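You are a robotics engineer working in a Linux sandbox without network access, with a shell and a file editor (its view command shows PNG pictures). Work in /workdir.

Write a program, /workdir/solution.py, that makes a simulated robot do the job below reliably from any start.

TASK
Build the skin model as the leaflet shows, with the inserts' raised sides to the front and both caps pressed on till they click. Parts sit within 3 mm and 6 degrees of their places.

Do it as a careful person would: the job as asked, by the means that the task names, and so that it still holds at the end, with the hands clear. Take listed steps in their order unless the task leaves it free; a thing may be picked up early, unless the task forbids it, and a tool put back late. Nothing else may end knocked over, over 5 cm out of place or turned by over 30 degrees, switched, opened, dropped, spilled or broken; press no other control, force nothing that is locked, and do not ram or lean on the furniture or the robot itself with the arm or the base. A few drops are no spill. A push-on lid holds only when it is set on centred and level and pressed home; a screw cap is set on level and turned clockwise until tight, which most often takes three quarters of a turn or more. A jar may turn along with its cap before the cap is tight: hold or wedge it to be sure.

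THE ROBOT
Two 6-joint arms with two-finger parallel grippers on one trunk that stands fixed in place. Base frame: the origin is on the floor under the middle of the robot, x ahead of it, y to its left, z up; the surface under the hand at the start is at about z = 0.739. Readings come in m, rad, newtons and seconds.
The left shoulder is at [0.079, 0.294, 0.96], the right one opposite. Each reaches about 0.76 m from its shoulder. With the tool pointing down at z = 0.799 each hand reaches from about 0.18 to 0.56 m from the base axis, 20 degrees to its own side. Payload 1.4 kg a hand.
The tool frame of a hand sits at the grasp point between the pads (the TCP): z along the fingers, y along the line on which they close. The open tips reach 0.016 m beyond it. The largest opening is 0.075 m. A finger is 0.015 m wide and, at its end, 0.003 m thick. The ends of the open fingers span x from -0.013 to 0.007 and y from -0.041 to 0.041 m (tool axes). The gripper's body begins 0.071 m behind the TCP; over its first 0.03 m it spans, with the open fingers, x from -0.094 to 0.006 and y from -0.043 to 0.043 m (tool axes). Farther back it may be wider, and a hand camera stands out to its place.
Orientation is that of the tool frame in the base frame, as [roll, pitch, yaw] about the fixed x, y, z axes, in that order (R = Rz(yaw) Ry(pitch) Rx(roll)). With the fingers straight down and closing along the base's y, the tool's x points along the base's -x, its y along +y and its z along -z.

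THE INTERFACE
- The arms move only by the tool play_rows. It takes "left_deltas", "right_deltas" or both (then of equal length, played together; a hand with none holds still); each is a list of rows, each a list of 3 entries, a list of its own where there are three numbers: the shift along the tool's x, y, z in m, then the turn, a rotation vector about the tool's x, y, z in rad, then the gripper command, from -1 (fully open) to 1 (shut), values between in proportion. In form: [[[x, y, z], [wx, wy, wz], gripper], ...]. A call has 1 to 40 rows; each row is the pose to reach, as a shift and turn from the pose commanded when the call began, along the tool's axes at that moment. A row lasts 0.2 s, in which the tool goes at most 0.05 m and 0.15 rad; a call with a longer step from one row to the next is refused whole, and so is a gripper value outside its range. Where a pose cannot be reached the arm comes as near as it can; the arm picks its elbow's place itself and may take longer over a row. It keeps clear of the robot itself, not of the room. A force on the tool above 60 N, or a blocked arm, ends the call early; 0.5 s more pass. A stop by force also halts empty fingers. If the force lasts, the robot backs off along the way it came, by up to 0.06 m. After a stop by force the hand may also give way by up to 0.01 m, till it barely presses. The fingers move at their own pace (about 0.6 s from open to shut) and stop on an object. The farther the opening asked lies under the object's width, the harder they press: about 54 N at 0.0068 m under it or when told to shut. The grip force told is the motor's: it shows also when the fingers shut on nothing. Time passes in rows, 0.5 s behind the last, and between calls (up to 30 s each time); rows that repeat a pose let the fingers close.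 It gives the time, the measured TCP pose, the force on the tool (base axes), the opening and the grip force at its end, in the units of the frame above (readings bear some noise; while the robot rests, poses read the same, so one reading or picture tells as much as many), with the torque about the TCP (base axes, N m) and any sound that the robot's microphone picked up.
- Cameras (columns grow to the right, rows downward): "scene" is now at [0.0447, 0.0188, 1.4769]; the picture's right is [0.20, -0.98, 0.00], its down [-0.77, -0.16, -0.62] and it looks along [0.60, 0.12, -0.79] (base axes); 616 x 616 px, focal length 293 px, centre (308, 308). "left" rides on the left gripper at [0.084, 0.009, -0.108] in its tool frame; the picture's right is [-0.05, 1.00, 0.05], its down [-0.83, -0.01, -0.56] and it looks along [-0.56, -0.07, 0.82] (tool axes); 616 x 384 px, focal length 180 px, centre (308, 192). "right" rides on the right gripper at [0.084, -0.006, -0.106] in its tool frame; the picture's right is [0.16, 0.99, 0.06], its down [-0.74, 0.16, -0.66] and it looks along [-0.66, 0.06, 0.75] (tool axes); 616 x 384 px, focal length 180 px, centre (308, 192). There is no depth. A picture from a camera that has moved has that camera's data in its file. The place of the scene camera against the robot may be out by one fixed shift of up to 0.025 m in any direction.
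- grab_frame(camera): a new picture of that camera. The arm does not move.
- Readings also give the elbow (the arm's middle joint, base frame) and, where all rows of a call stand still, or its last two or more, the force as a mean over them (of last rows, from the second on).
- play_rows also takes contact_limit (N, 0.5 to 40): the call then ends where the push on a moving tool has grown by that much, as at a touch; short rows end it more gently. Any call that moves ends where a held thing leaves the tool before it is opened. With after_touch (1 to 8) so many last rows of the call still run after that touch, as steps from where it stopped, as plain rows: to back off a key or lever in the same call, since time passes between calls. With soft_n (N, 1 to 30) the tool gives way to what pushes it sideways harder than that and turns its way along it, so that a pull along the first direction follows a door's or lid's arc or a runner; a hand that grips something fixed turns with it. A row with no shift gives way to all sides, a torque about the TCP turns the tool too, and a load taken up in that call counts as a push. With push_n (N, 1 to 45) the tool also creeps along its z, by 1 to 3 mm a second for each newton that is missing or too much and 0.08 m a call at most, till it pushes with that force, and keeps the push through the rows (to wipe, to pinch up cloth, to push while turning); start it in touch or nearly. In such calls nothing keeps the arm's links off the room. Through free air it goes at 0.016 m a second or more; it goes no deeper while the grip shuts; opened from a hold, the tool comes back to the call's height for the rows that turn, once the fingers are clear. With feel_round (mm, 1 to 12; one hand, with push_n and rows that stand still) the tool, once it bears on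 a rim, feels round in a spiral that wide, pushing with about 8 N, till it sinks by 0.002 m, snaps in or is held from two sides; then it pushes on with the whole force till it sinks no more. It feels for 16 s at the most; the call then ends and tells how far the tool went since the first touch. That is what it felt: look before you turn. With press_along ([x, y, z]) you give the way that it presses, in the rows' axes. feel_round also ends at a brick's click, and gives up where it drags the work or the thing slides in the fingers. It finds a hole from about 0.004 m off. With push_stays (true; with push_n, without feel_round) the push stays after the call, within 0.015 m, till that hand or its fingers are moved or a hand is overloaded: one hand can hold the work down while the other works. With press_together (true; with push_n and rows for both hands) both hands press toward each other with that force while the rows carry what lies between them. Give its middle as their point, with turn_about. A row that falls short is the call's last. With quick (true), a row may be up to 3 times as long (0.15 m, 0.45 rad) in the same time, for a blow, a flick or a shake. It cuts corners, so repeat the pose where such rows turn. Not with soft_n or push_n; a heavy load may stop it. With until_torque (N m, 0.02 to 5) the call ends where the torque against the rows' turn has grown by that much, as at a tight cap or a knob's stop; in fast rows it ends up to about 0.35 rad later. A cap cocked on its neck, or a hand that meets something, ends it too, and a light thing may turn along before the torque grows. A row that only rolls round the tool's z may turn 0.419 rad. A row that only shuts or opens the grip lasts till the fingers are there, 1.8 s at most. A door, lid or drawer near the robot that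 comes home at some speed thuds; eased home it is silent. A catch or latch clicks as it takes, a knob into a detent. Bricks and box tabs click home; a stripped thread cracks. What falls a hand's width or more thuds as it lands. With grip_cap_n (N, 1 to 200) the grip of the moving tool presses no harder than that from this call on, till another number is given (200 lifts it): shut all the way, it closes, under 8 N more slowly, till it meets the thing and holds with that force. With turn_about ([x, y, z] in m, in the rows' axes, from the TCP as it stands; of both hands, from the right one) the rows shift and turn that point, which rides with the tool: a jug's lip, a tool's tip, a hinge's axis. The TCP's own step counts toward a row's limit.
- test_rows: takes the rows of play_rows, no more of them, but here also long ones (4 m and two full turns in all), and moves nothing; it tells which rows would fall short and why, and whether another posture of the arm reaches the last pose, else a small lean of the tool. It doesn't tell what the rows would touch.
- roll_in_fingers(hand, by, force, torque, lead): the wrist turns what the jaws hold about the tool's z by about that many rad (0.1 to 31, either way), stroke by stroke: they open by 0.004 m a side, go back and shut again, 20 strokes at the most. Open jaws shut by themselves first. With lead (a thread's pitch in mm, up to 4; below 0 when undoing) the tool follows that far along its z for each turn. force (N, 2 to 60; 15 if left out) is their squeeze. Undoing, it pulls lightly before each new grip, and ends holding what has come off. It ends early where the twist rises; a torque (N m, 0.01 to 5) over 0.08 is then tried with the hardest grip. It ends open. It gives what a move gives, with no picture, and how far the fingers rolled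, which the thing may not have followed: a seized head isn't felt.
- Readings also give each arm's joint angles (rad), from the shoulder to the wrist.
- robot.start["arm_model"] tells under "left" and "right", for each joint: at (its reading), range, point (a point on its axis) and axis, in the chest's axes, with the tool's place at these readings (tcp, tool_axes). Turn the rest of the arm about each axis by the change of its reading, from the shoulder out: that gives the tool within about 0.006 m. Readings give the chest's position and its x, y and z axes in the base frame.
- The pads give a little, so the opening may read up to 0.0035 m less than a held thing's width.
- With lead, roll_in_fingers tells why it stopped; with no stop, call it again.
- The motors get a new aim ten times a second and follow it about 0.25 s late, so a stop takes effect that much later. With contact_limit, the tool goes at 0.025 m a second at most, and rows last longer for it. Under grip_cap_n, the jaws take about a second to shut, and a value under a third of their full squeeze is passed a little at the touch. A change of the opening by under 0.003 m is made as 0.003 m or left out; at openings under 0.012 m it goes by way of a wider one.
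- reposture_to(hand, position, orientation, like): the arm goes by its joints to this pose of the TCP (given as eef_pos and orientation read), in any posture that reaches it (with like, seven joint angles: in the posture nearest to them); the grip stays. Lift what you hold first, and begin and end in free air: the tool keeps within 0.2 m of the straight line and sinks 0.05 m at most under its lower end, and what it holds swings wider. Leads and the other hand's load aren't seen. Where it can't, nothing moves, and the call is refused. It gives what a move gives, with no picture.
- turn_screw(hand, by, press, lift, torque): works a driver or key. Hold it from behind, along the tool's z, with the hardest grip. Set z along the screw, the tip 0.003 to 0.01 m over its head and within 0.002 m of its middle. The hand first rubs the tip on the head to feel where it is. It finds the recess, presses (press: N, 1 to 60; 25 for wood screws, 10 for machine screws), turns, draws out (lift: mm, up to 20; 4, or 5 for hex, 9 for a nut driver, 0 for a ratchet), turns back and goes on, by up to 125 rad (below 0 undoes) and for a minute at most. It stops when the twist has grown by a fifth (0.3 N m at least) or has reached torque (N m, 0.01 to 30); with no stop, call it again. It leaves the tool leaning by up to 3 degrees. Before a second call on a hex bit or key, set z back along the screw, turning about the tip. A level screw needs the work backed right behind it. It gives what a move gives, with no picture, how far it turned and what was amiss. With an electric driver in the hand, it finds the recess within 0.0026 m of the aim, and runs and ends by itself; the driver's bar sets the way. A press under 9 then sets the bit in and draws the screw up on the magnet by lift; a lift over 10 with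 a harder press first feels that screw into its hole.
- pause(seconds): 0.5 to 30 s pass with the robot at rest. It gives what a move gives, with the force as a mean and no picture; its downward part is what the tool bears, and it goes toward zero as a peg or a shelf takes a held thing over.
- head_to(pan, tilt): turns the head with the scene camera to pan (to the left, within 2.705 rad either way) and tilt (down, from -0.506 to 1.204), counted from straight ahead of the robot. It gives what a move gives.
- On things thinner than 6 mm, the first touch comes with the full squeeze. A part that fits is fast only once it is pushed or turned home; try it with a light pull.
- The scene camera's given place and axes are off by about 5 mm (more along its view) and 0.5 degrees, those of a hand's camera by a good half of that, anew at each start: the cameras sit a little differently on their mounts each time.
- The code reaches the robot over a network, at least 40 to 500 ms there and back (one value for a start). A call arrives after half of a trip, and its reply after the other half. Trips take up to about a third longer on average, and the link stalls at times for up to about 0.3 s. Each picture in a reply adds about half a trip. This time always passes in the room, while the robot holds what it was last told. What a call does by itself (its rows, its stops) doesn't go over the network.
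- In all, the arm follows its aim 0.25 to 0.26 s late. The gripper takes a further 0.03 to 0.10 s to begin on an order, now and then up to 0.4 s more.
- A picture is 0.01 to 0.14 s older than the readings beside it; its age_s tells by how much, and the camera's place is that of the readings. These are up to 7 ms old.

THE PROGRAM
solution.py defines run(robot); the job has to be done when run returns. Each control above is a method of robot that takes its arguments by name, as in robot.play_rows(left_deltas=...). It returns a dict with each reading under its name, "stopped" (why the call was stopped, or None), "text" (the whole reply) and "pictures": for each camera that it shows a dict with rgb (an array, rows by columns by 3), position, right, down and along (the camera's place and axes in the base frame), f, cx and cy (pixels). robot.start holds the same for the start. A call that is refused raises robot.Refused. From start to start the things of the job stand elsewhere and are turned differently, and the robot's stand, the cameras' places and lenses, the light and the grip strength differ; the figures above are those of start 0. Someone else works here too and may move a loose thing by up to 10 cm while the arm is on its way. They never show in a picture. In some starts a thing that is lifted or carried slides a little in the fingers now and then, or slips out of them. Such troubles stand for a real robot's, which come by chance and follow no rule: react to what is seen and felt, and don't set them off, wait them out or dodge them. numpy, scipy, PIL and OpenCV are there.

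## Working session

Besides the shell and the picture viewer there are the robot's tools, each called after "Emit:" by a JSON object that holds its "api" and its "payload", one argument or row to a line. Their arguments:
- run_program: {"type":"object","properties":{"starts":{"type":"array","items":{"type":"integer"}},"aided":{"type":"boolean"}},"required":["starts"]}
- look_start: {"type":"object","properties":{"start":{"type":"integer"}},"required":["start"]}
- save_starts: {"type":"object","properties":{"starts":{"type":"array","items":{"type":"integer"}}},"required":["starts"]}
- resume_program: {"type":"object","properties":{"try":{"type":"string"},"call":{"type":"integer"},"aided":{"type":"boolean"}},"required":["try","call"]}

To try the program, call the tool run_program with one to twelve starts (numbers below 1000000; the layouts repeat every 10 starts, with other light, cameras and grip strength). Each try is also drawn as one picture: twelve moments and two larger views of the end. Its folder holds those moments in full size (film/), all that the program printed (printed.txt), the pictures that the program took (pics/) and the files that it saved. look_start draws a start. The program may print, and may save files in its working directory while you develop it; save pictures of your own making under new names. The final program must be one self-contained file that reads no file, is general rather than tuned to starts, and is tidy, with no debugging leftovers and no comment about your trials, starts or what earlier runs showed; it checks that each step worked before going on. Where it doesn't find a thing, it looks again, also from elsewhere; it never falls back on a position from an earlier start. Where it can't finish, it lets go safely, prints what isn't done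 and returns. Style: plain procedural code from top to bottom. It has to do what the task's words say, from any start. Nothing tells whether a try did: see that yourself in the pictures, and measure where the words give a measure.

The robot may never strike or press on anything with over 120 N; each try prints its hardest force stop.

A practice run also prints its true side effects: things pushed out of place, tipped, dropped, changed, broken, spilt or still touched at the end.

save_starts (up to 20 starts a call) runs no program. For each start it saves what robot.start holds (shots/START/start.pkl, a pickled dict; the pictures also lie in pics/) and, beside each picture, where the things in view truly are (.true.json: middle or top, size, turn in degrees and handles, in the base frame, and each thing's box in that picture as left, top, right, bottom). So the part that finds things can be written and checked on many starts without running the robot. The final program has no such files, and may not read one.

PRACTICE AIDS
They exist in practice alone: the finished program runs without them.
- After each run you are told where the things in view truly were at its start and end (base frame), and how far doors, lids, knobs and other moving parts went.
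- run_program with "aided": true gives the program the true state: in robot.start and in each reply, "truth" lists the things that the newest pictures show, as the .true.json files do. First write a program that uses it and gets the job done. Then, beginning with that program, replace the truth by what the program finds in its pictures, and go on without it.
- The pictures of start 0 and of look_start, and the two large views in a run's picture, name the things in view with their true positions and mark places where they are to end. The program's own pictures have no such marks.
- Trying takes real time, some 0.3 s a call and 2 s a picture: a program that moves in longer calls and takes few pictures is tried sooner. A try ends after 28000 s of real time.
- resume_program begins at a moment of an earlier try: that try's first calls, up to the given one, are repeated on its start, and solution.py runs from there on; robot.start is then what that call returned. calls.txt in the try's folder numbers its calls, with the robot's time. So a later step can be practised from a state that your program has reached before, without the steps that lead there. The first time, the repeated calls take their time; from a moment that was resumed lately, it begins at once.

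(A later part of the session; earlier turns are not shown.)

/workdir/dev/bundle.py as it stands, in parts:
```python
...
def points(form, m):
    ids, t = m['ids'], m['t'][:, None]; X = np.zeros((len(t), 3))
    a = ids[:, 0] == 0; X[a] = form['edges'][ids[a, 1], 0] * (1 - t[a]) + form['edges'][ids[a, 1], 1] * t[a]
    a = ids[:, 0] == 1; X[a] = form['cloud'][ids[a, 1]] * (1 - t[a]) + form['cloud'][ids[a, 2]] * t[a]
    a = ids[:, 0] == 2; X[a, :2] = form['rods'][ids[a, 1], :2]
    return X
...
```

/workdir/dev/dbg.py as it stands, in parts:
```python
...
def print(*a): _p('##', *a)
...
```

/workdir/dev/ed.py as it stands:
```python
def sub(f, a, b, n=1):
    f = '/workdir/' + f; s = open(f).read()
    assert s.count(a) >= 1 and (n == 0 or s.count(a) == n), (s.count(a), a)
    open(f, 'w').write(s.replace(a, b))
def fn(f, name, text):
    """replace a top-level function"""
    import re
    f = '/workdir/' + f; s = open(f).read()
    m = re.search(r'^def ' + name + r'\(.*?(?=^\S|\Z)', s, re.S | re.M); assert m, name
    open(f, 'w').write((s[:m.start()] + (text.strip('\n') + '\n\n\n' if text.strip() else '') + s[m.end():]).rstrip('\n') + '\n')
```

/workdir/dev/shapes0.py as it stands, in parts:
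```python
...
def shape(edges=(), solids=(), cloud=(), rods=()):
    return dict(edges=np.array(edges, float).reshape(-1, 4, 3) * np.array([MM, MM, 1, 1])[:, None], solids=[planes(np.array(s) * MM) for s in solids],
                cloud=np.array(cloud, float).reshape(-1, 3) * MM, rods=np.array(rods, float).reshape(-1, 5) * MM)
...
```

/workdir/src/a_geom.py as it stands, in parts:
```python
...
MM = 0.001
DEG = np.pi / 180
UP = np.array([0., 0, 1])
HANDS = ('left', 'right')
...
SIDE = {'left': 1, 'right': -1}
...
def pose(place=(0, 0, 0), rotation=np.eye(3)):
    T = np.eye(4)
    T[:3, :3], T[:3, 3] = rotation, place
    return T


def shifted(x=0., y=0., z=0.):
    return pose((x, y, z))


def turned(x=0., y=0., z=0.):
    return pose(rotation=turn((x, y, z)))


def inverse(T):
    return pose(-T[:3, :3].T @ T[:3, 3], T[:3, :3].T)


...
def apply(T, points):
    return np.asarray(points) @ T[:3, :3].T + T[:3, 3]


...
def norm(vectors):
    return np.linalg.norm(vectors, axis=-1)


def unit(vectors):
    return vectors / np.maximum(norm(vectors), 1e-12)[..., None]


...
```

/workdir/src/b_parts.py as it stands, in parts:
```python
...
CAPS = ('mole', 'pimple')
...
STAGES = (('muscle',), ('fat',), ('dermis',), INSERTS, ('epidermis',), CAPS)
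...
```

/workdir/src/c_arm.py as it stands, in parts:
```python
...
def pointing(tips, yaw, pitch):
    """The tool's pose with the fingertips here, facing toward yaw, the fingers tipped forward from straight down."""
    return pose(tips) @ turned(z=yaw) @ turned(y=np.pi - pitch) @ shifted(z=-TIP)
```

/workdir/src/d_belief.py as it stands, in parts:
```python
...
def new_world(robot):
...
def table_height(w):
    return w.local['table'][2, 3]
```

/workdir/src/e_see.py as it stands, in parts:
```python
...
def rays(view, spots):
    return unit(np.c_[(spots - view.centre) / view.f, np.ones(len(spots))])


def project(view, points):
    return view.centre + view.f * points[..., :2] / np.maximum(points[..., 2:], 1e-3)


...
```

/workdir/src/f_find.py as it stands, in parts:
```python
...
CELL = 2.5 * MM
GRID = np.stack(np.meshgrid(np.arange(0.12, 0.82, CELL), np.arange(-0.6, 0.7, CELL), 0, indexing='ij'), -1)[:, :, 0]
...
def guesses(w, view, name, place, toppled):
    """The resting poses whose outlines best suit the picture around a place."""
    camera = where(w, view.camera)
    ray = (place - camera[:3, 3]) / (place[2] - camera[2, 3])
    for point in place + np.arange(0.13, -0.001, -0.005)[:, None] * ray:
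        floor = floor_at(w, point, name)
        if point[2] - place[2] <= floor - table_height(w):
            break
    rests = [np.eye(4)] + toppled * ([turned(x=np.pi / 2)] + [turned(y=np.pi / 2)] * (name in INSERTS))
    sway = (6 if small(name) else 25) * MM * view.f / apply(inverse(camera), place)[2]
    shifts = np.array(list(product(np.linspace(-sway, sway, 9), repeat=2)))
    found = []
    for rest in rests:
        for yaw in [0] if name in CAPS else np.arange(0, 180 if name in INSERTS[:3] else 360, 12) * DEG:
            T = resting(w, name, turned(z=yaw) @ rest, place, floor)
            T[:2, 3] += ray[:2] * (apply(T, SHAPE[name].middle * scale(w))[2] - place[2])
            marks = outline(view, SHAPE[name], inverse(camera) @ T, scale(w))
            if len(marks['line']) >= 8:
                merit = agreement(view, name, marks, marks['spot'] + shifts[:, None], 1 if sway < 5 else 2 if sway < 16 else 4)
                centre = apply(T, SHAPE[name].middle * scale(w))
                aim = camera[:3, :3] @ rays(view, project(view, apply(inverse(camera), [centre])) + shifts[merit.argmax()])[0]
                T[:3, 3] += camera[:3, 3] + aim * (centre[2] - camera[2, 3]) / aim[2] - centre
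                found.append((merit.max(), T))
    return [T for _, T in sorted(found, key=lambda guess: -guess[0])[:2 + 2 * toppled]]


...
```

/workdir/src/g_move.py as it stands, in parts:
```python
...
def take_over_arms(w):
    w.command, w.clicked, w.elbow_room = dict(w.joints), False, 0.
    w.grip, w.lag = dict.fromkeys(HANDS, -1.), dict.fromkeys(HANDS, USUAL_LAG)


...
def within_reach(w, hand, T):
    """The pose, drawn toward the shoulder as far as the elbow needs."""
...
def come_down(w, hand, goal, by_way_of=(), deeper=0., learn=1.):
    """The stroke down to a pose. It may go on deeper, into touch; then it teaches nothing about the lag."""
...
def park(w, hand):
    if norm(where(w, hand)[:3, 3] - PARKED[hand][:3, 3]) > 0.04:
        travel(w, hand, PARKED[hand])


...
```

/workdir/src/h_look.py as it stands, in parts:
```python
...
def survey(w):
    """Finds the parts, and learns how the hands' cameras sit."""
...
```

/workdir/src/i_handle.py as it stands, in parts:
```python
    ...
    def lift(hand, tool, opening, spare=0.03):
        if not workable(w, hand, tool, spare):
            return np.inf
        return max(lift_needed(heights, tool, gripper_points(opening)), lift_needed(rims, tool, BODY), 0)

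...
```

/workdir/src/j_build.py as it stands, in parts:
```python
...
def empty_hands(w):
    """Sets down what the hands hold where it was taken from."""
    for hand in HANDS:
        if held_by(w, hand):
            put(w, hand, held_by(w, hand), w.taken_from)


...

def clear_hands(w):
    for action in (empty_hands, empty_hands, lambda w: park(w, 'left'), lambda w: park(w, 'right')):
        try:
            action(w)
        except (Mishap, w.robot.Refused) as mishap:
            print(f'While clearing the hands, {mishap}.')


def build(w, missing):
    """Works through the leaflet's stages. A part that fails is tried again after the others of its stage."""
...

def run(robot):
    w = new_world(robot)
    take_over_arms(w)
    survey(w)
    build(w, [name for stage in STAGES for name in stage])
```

```bash
cd /workdir && ls runs/003_start0 runs/003_start0/pics runs/004_start0/pics | head -60; cat dev/show.py; grep -n "look " runs/025_start69/trace.txt | head -8
```

```text
runs/003_start0:
calls.txt
film
film.png
log.pkl
pics
printed.txt
solution.py

runs/003_start0/pics:
000_left.json
000_left.png
000_right.json
000_right.png
000_scene.json
000_scene.png
002_scene.json
002_scene.png
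004_left.json
004_left.png
007_left.json
007_left.png
009_left.json
009_left.png
011_left.json
011_left.png
015_left.json
015_left.png
017_left.json
017_left.png
020_left.json
020_left.png
022_left.json
022_left.png
026_left.json
026_left.png
028_left.json
028_left.png
032_right.json
032_right.png
035_right.json
035_right.png
037_right.json
037_right.png
041_right.json
041_right.png
043_right.json
043_right.png
044_scene.json
044_scene.png

runs/004_start0/pics:
000_left.json
000_left.png
000_right.json
000_right.png
000_scene.json
000_scene.png
004_left.json
004_left.png
import sys
from PIL import Image
# usage: show.py out cols scale rot file[:x0,y0,x1,y1] ...
out, cols, sc, rot = sys.argv[1], int(sys.argv[2]), float(sys.argv[3]), int(sys.argv[4])
ims = []
for a in sys.argv[5:]:
    f, _, c = a.partition(':')
    im = Image.open(f).convert('RGB')
    if c: im = im.crop(tuple(map(int, c.split(','))))
    im = im.resize((int(im.width * sc), int(im.height * sc)), Image.BICUBIC)
    if rot: im = im.rotate(rot, expand=True)
    ims.append(im)
w = max(i.width for i in ims); h = max(i.height for i in ims)
W = Image.new('RGB', (w * min(cols, len(ims)), h * ((len(ims) + cols - 1) // cols)))
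for k, i in enumerate(ims): W.paste(i, (k % cols * w, k // cols * h))
W.save(out)
7:   4   look s
21:   6  look l fat+(0.23 0.58 0.5 x2 n333) derm+(0.85 0.98 2.6 x2 n515) stan+(0.36 0.14 5.2 x4 n170)
23:   8  look r epid+(0.32 0.45 1.5 x2 n277) stan+(0.97 0.96 1.1 x2 n204)
30:  11   look l stan+(0.55 0.22 2.3 x2 n381) musc+(0.98 0.99 1.4 x2 n109) fat+(0.87 0.84 1.7 x2 n289) derm+(0.86 1.00 0.9 x2 n444) epid+(0.87 0.48 0.8 x4 n54)
34:  14   look l stan+(0.93 1.00 1.9 x2 n409) musc+(0.97 0.98 1.3 x2 n246) fat+(0.89 0.93 0.8 x2 n205) epid+(1.00 0.65 1.4 x2 n264)
43:  22   look l stan+(0.95 0.85 0.7 x2 n436) musc+(0.53 0.86 2.1 x2 n293)
54:  31   look r stan-(0.20 0.51 4.2 x4 n267)
60:  35   look l musc+(0.97 0.99 1.4 x2 n368) fat+(0.89 0.87 0.5 x2 n289)
```

```bash
cd /workdir && ./py dev/show.py t/a.png 2 1.3 180 runs/025_start69/pics/008_right.png runs/025_start68/pics/008_right.png runs/025_start61/pics/011_left.png runs/025_start61/pics/008_right.png 2>&1 | tail -1; ls runs/025_start61/pics | head -16 | tr '\n' ' '
```

```text
FileNotFoundError: [Errno 2] No such file or directory: 'runs/025_start69/pics/008_right.png'
000_left.json 000_left.png 000_right.json 000_right.png 000_scene.json 000_scene.png 004_scene.json 004_scene.png 007_left.json 007_left.png 010_right.json 010_right.png 014_right.json 014_right.png 018_right.json 018_right.png 
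```

```bash
cd /workdir && ./py dev/show.py t/a.png 1 2 180 runs/025_start61/pics/010_right.png runs/025_start61/pics/014_right.png
```

```text
(no output)
```

View /workdir/t/a.png

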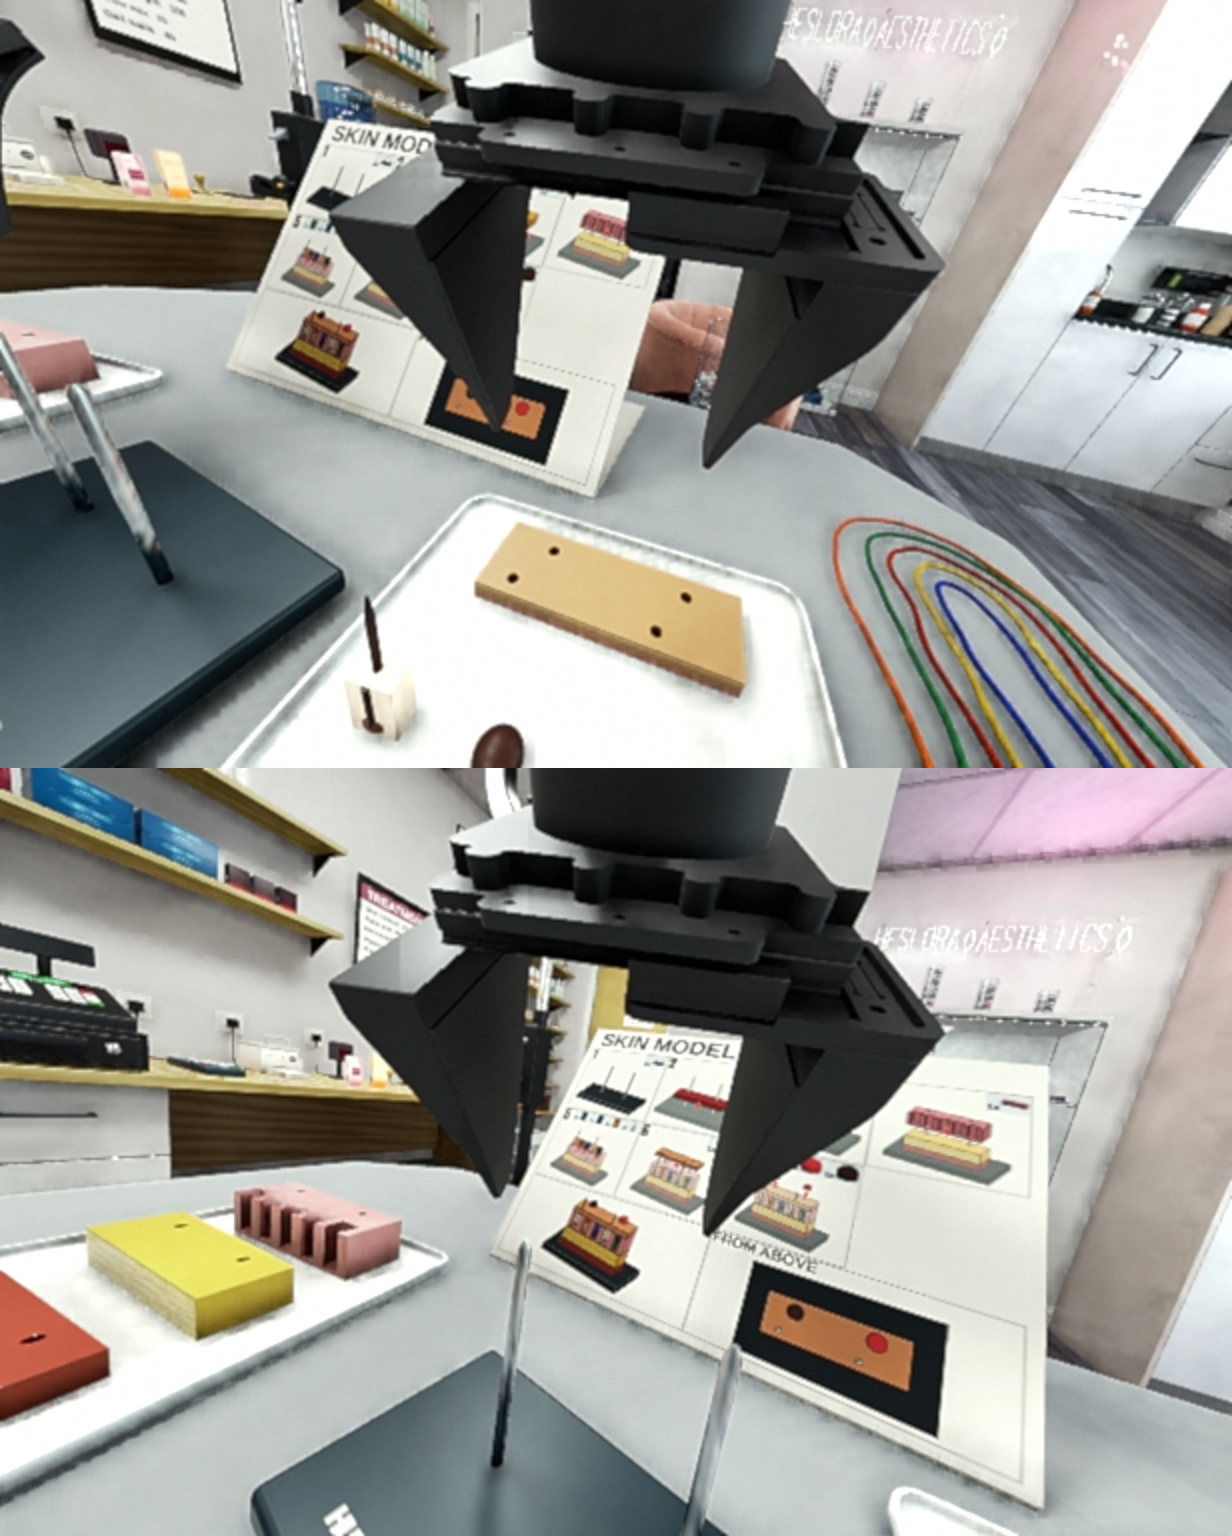

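```bash
cd /workdir && cat > tmp/e2.py <<'EOF'
from ed import *
fn('src/j_build.py', 'clear_hands', '''def clear_hands(w):
    """Sets down what the hands still hold and takes them away from the work."""
    for hand in HANDS * 2:
        try:
            empty_hands(w)
            park(w, hand)
        except (Mishap, w.robot.Refused) as mishap:
            print(f'While clearing the hands, {mishap}.')
''')
sub('src/j_build.py', """            break
    clear_hands(w)
    print(f'Not fitted: {", ".join(missing)}.' if missing else 'The skin model is built.')
""", """            return
""")
fn('src/j_build.py', 'run', '''def run(robot):
    w = new_world(robot)
    take_over_arms(w)
    missing = [name for stage in STAGES for name in stage]
    for _ in range(3):
        try:
            survey(w)
            build(w, missing)
            break
        except (Mishap, robot.Refused) as mishap:
            print(f'Trying again: {mishap}.')
    clear_hands(w)
    print(f'Not fitted: {", ".join(missing)}.' if missing else 'The skin model is built.')
''')
EOF
./py tmp/e2.py; tail -42 src/j_build.py; grep -n '.\{121,\}' src/*.py
```

```text
                push_home(w, name)
            if home(w, name):
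                w.sure = w.sure - {name} if small(name) else w.sure | {name}
                return True
        except (Mishap, w.robot.Refused) as mishap:
            print(f'Trying again: {mishap}.')
    return False


def clear_hands(w):
    """Sets down what the hands still hold and takes them away from the work."""
    for hand in HANDS * 2:
        try:
            empty_hands(w)
            park(w, hand)
        except (Mishap, w.robot.Refused) as mishap:
            print(f'While clearing the hands, {mishap}.')


def build(w, missing):
    """Works through the leaflet's stages. A part that fails is tried again after the others of its stage."""
    for stage in STAGES:
        for name in stage * 2:
            if name in missing and step(w, name):
                missing.remove(name)
        if any(name in missing for name in stage):
            return


def run(robot):
    w = new_world(robot)
    take_over_arms(w)
    missing = [name for stage in STAGES for name in stage]
    for _ in range(3):
        try:
            survey(w)
            build(w, missing)
            break
        except (Mishap, robot.Refused) as mishap:
            print(f'Trying again: {mishap}.')
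    clear_hands(w)
    print(f'Not fitted: {", ".join(missing)}.' if missing else 'The skin model is built.')
src/b_parts.py:140:FINGER_RIM = np.array([(7, 59.6, -51.5), (7, 44, -14.5), (5, 39.5, 16.5), (-5.8, 37.5, 16.5), (-40.6, 37.5, -34.5)]) * MM
src/e_see.py:30:    return cv2.remap(image, grid, None, how, borderMode=cv2.BORDER_REPLICATE).reshape(spots.shape[:-1] + image.shape[2:])
src/f_find.py:86:                merit = agreement(view, name, marks, marks['spot'] + shifts[:, None], 1 if sway < 5 else 2 if sway < 16 else 4)
src/f_find.py:88:                aim = camera[:3, :3] @ rays(view, project(view, apply(inverse(camera), [centre])) + shifts[merit.argmax()])[0]
src/g_move.py:45:    return tuple(np.clip(((points[:, :2] - GRID[0, 0, :2]) / CELL).round().astype(int), 0, np.array(GRID.shape[:2]) - 1).T)
src/g_move.py:189:    come_down(w, hand, goal, [within_reach(w, hand, shifted(z=first) @ start), within_reach(w, hand, shifted(z=last) @ goal)])
src/i_handle.py:165:        hook = pointing((0, size[1] + 6 * MM / np.cos(pitch) + depth * np.tan(pitch), size[2] - depth), np.pi / 2, pitch)
src/i_handle.py:197:        return turned(*unit(np.cross(axis, UP)) * max(0, np.arccos(min(axis[2], 1)) - short * DEG)) @ pose(rotation=T[:3, :3])
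src/i_handle.py:223:    sites = sorted(product((0.24, 0.28, 0.32, 0.36), (0.18, 0.24, 0.3, 0.36)), key=lambda site: norm(np.subtract(site, (0.3, 0.26))))
src/i_handle.py:227:        next_hold = pointing((x, y * SIDE[side], table_height(w) + 8 * MM), np.arctan2(-goal[1, 2], -goal[0, 2]), 43 * DEG)
src/i_handle.py:230:            for plan in sorted(plans, key=lambda plan: (T @ plan[1])[2, 2] + (goal @ plan[1])[2, 2] + 20 * (plan[3] - plan[2])):
```

```bash
cd /workdir && cat > tmp/e3.py <<'EOF'
from ed import *
sub('src/b_parts.py', "FINGER_RIM = np.array([(7, 59.6, -51.5), (7, 44, -14.5), (5, 39.5, 16.5), (-5.8, 37.5, 16.5), (-40.6, 37.5, -34.5)]) * MM",
"FINGER_RIM = np.array([(7, 59.6, -51.5), (7, 44, -14.5), (5, 39.5, 16.5),\n                       (-5.8, 37.5, 16.5), (-40.6, 37.5, -34.5)]) * MM")
sub('src/e_see.py', "    return cv2.remap(image, grid, None, how, borderMode=cv2.BORDER_REPLICATE).reshape(spots.shape[:-1] + image.shape[2:])",
"    values = cv2.remap(image, grid, None, how, borderMode=cv2.BORDER_REPLICATE)\n    return values.reshape(spots.shape[:-1] + image.shape[2:])")
sub('src/f_find.py', """    shifts = np.array(list(product(np.linspace(-sway, sway, 9), repeat=2)))
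""", """    shifts = np.array(list(product(np.linspace(-sway, sway, 9), repeat=2)))
    blur = 1 if sway < 5 else 2 if sway < 16 else 4
""")
sub('src/f_find.py', "shifts[:, None], 1 if sway < 5 else 2 if sway < 16 else 4)", "shifts[:, None], blur)")
sub('src/f_find.py', "                aim = camera[:3, :3] @ rays(view, project(view, apply(inverse(camera), [centre])) + shifts[merit.argmax()])[0]",
"                spots = project(view, apply(inverse(camera), [centre])) + shifts[merit.argmax()]\n                aim = camera[:3, :3] @ rays(view, spots)[0]")
sub('src/g_move.py', "    return tuple(np.clip(((points[:, :2] - GRID[0, 0, :2]) / CELL).round().astype(int), 0, np.array(GRID.shape[:2]) - 1).T)",
"    indices = ((points[:, :2] - GRID[0, 0, :2]) / CELL).round().astype(int)\n    return tuple(np.clip(indices, 0, np.array(GRID.shape[:2]) - 1).T)")
sub('src/g_move.py', "    come_down(w, hand, goal, [within_reach(w, hand, shifted(z=first) @ start), within_reach(w, hand, shifted(z=last) @ goal)])",
"    come_down(w, hand, goal, [within_reach(w, hand, T) for T in (shifted(z=first) @ start, shifted(z=last) @ goal)])")
sub('src/i_handle.py', "        hook = pointing((0, size[1] + 6 * MM / np.cos(pitch) + depth * np.tan(pitch), size[2] - depth), np.pi / 2, pitch)",
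"        back = size[1] + 6 * MM / np.cos(pitch) + depth * np.tan(pitch)\n        hook = pointing((0, back, size[2] - depth), np.pi / 2, pitch)")
sub('src/i_handle.py', "        return turned(*unit(np.cross(axis, UP)) * max(0, np.arccos(min(axis[2], 1)) - short * DEG)) @ pose(rotation=T[:3, :3])",
"        angle = max(0, np.arccos(min(axis[2], 1)) - short * DEG)\n        return turned(*unit(np.cross(axis, UP)) * angle) @ pose(rotation=T[:3, :3])")
sub('src/i_handle.py', "    sites = sorted(product((0.24, 0.28, 0.32, 0.36), (0.18, 0.24, 0.3, 0.36)), key=lambda site: norm(np.subtract(site, (0.3, 0.26))))",
"    sites = sorted(product((0.24, 0.28, 0.32, 0.36), (0.18, 0.24, 0.3, 0.36)),\n                   key=lambda site: norm(np.subtract(site, (0.3, 0.26))))")
sub('src/i_handle.py', "        next_hold = pointing((x, y * SIDE[side], table_height(w) + 8 * MM), np.arctan2(-goal[1, 2], -goal[0, 2]), 43 * DEG)",
"        toward_foot = np.arctan2(-goal[1, 2], -goal[0, 2])\n        next_hold = pointing((x, y * SIDE[side], table_height(w) + 8 * MM), toward_foot, 43 * DEG)")
sub('src/i_handle.py', """            for plan in sorted(plans, key=lambda plan: (T @ plan[1])[2, 2] + (goal @ plan[1])[2, 2] + 20 * (plan[3] - plan[2])):
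                height = lift(side, goal @ plan[1], plan[3] + 24 * MM) if plan[0] == side else np.inf
                if height < (30 if name in CAPS else 2) * MM:
                    return plan, shifted(z=height) @ goal
""", """            costs = [((T + goal) @ hold)[2, 2] + 20 * (width - opening) for _, hold, opening, width in plans]
            for k in np.argsort(costs, kind='stable'):
                hand, hold, _, width = plans[k]
                height = lift(hand, goal @ hold, width + 24 * MM) if hand == side else np.inf
                if height < (30 if name in CAPS else 2) * MM:
                    return plans[k], shifted(z=height) @ goal
""")
EOF
./py tmp/e3.py; grep -n '.\{121,\}' src/*.py; ./py dev/mk.py; ./py -c "import solution"; cat dev/drop1.py; cat dev/drops.py | head -40
```

```text
def _drop_on_way(w, hand, name, goal, rng, share=None):
    global play
    real = play
    def cut(w, h, commands):
        globals()['play'] = real
        k = max(1, int(len(commands) * (rng.uniform(0.05, 0.8) if share is None else share)))
        real(w, h, commands[:k])
        w.robot.play_rows(**{h + '_deltas': [[[0, 0, 0], [0, 0, 0], 1 - 2 * min(w.opening[h] + 0.012, WIDEST) / WIDEST]] * 2})
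        real(w, h, commands[k:k + 2] + commands[k + 1:k + 2] * 3)
    play = cut
    try: travel(w, hand, goal)
    finally: play = real
_fit_in = fit_in; _dropped = set(); _rng = []
def fit_in(w, hand, name):
    if not _rng:
        _rng.append(np.random.default_rng(int(abs(w.joints['left'][0]) * 1e6) % 9999)); r = _rng[0]
        _rng.append([r.choice(LAYERS), r.choice(INSERTS[:3]), r.choice(HAIRS), r.choice(CAPS)])
    if name in _rng[1] and name not in _dropped:
        _dropped.add(name); _p('==== DROP', name)
        if SIDE[hand] * (where(w, hand)[1, 3] - middle(w, 'stand')[1]) > 0: watch(w, OTHER[hand], name)
        _drop_on_way(w, hand, name, within_reach(w, hand, tool_for(w, hand, name, mouth(name) + 22)), _rng[0], _rng[0].uniform(.05, .45))
    _fit_in(w, hand, name)
def _drop_on_way(w, hand, name, goal, rng, share=None):
    global play
    real = play
    def cut(w, h, commands):
        globals()['play'] = real
        k = max(1, int(len(commands) * (rng.uniform(0.05, 0.8) if share is None else share)))
        real(w, h, commands[:k])
        w.robot.play_rows(**{h + '_deltas': [[[0, 0, 0], [0, 0, 0], 1 - 2 * min(w.opening[h] + 0.012, WIDEST) / WIDEST]] * 2})
        real(w, h, commands[k:k + 2] + commands[k + 1:k + 2] * 3)
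    play = cut
    try: travel(w, hand, goal)
    finally: play = real
def build(w, steps):
    rng = np.random.default_rng(int(w.joints['left'][0] * 1e6) % 9999)
    bring_stand(w)
    for name in INSERTS + CAPS + LAYERS:
        _p('==== DROP', name)
        try:
            fetch(w, name); hand = holder(w, name)
            T = where(w, 'stand') @ pose(np.array([*SEAT[name][:2], mouth(name) + 22]) * MM) @ inverse(w.local[name])
            _drop_on_way(w, hand, name, within_reach(w, hand, T), rng)
        except Mishap as m:
            print(m)
            if 'slipped' not in str(m): empty_hands(w); continue
        try:
            place = middle(w, name); w.tag = (name, place); look_at(w, nearer_hand(place), place)
            c = [t for t in D.truth if _tn(t) == name.replace('left ', '').replace('right ', '')]
            if c:
                t = min(c, key=lambda t: norm(t['centre'] - place)); _p('LANDED', name, t['centre'], t['yaw'], t['tilt'], 'off', round(norm((t['centre'] - place)[:2]) / MM))
                place = np.array(t['centre']); lay(w, name, resting(w, name, turned(z=t['yaw'] * DEG), place, table_height(w) + .01), spread(30, 30))
                w.tag = (name, place); look_at(w, nearer_hand(place), place, rng.uniform(-.4, .4))
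            w.tag = None
        except Mishap as m: print(m); w.tag = None
    for hand in HANDS: park(w, hand)
    look(w, 'scene')
_seat = seat
def seat(w, name, height=None):
    x, y, z = SEAT[name]
    return where(w, 'stand') @ pose(np.array([x, y, z if height is None else height]) * MM * scale(w))
```

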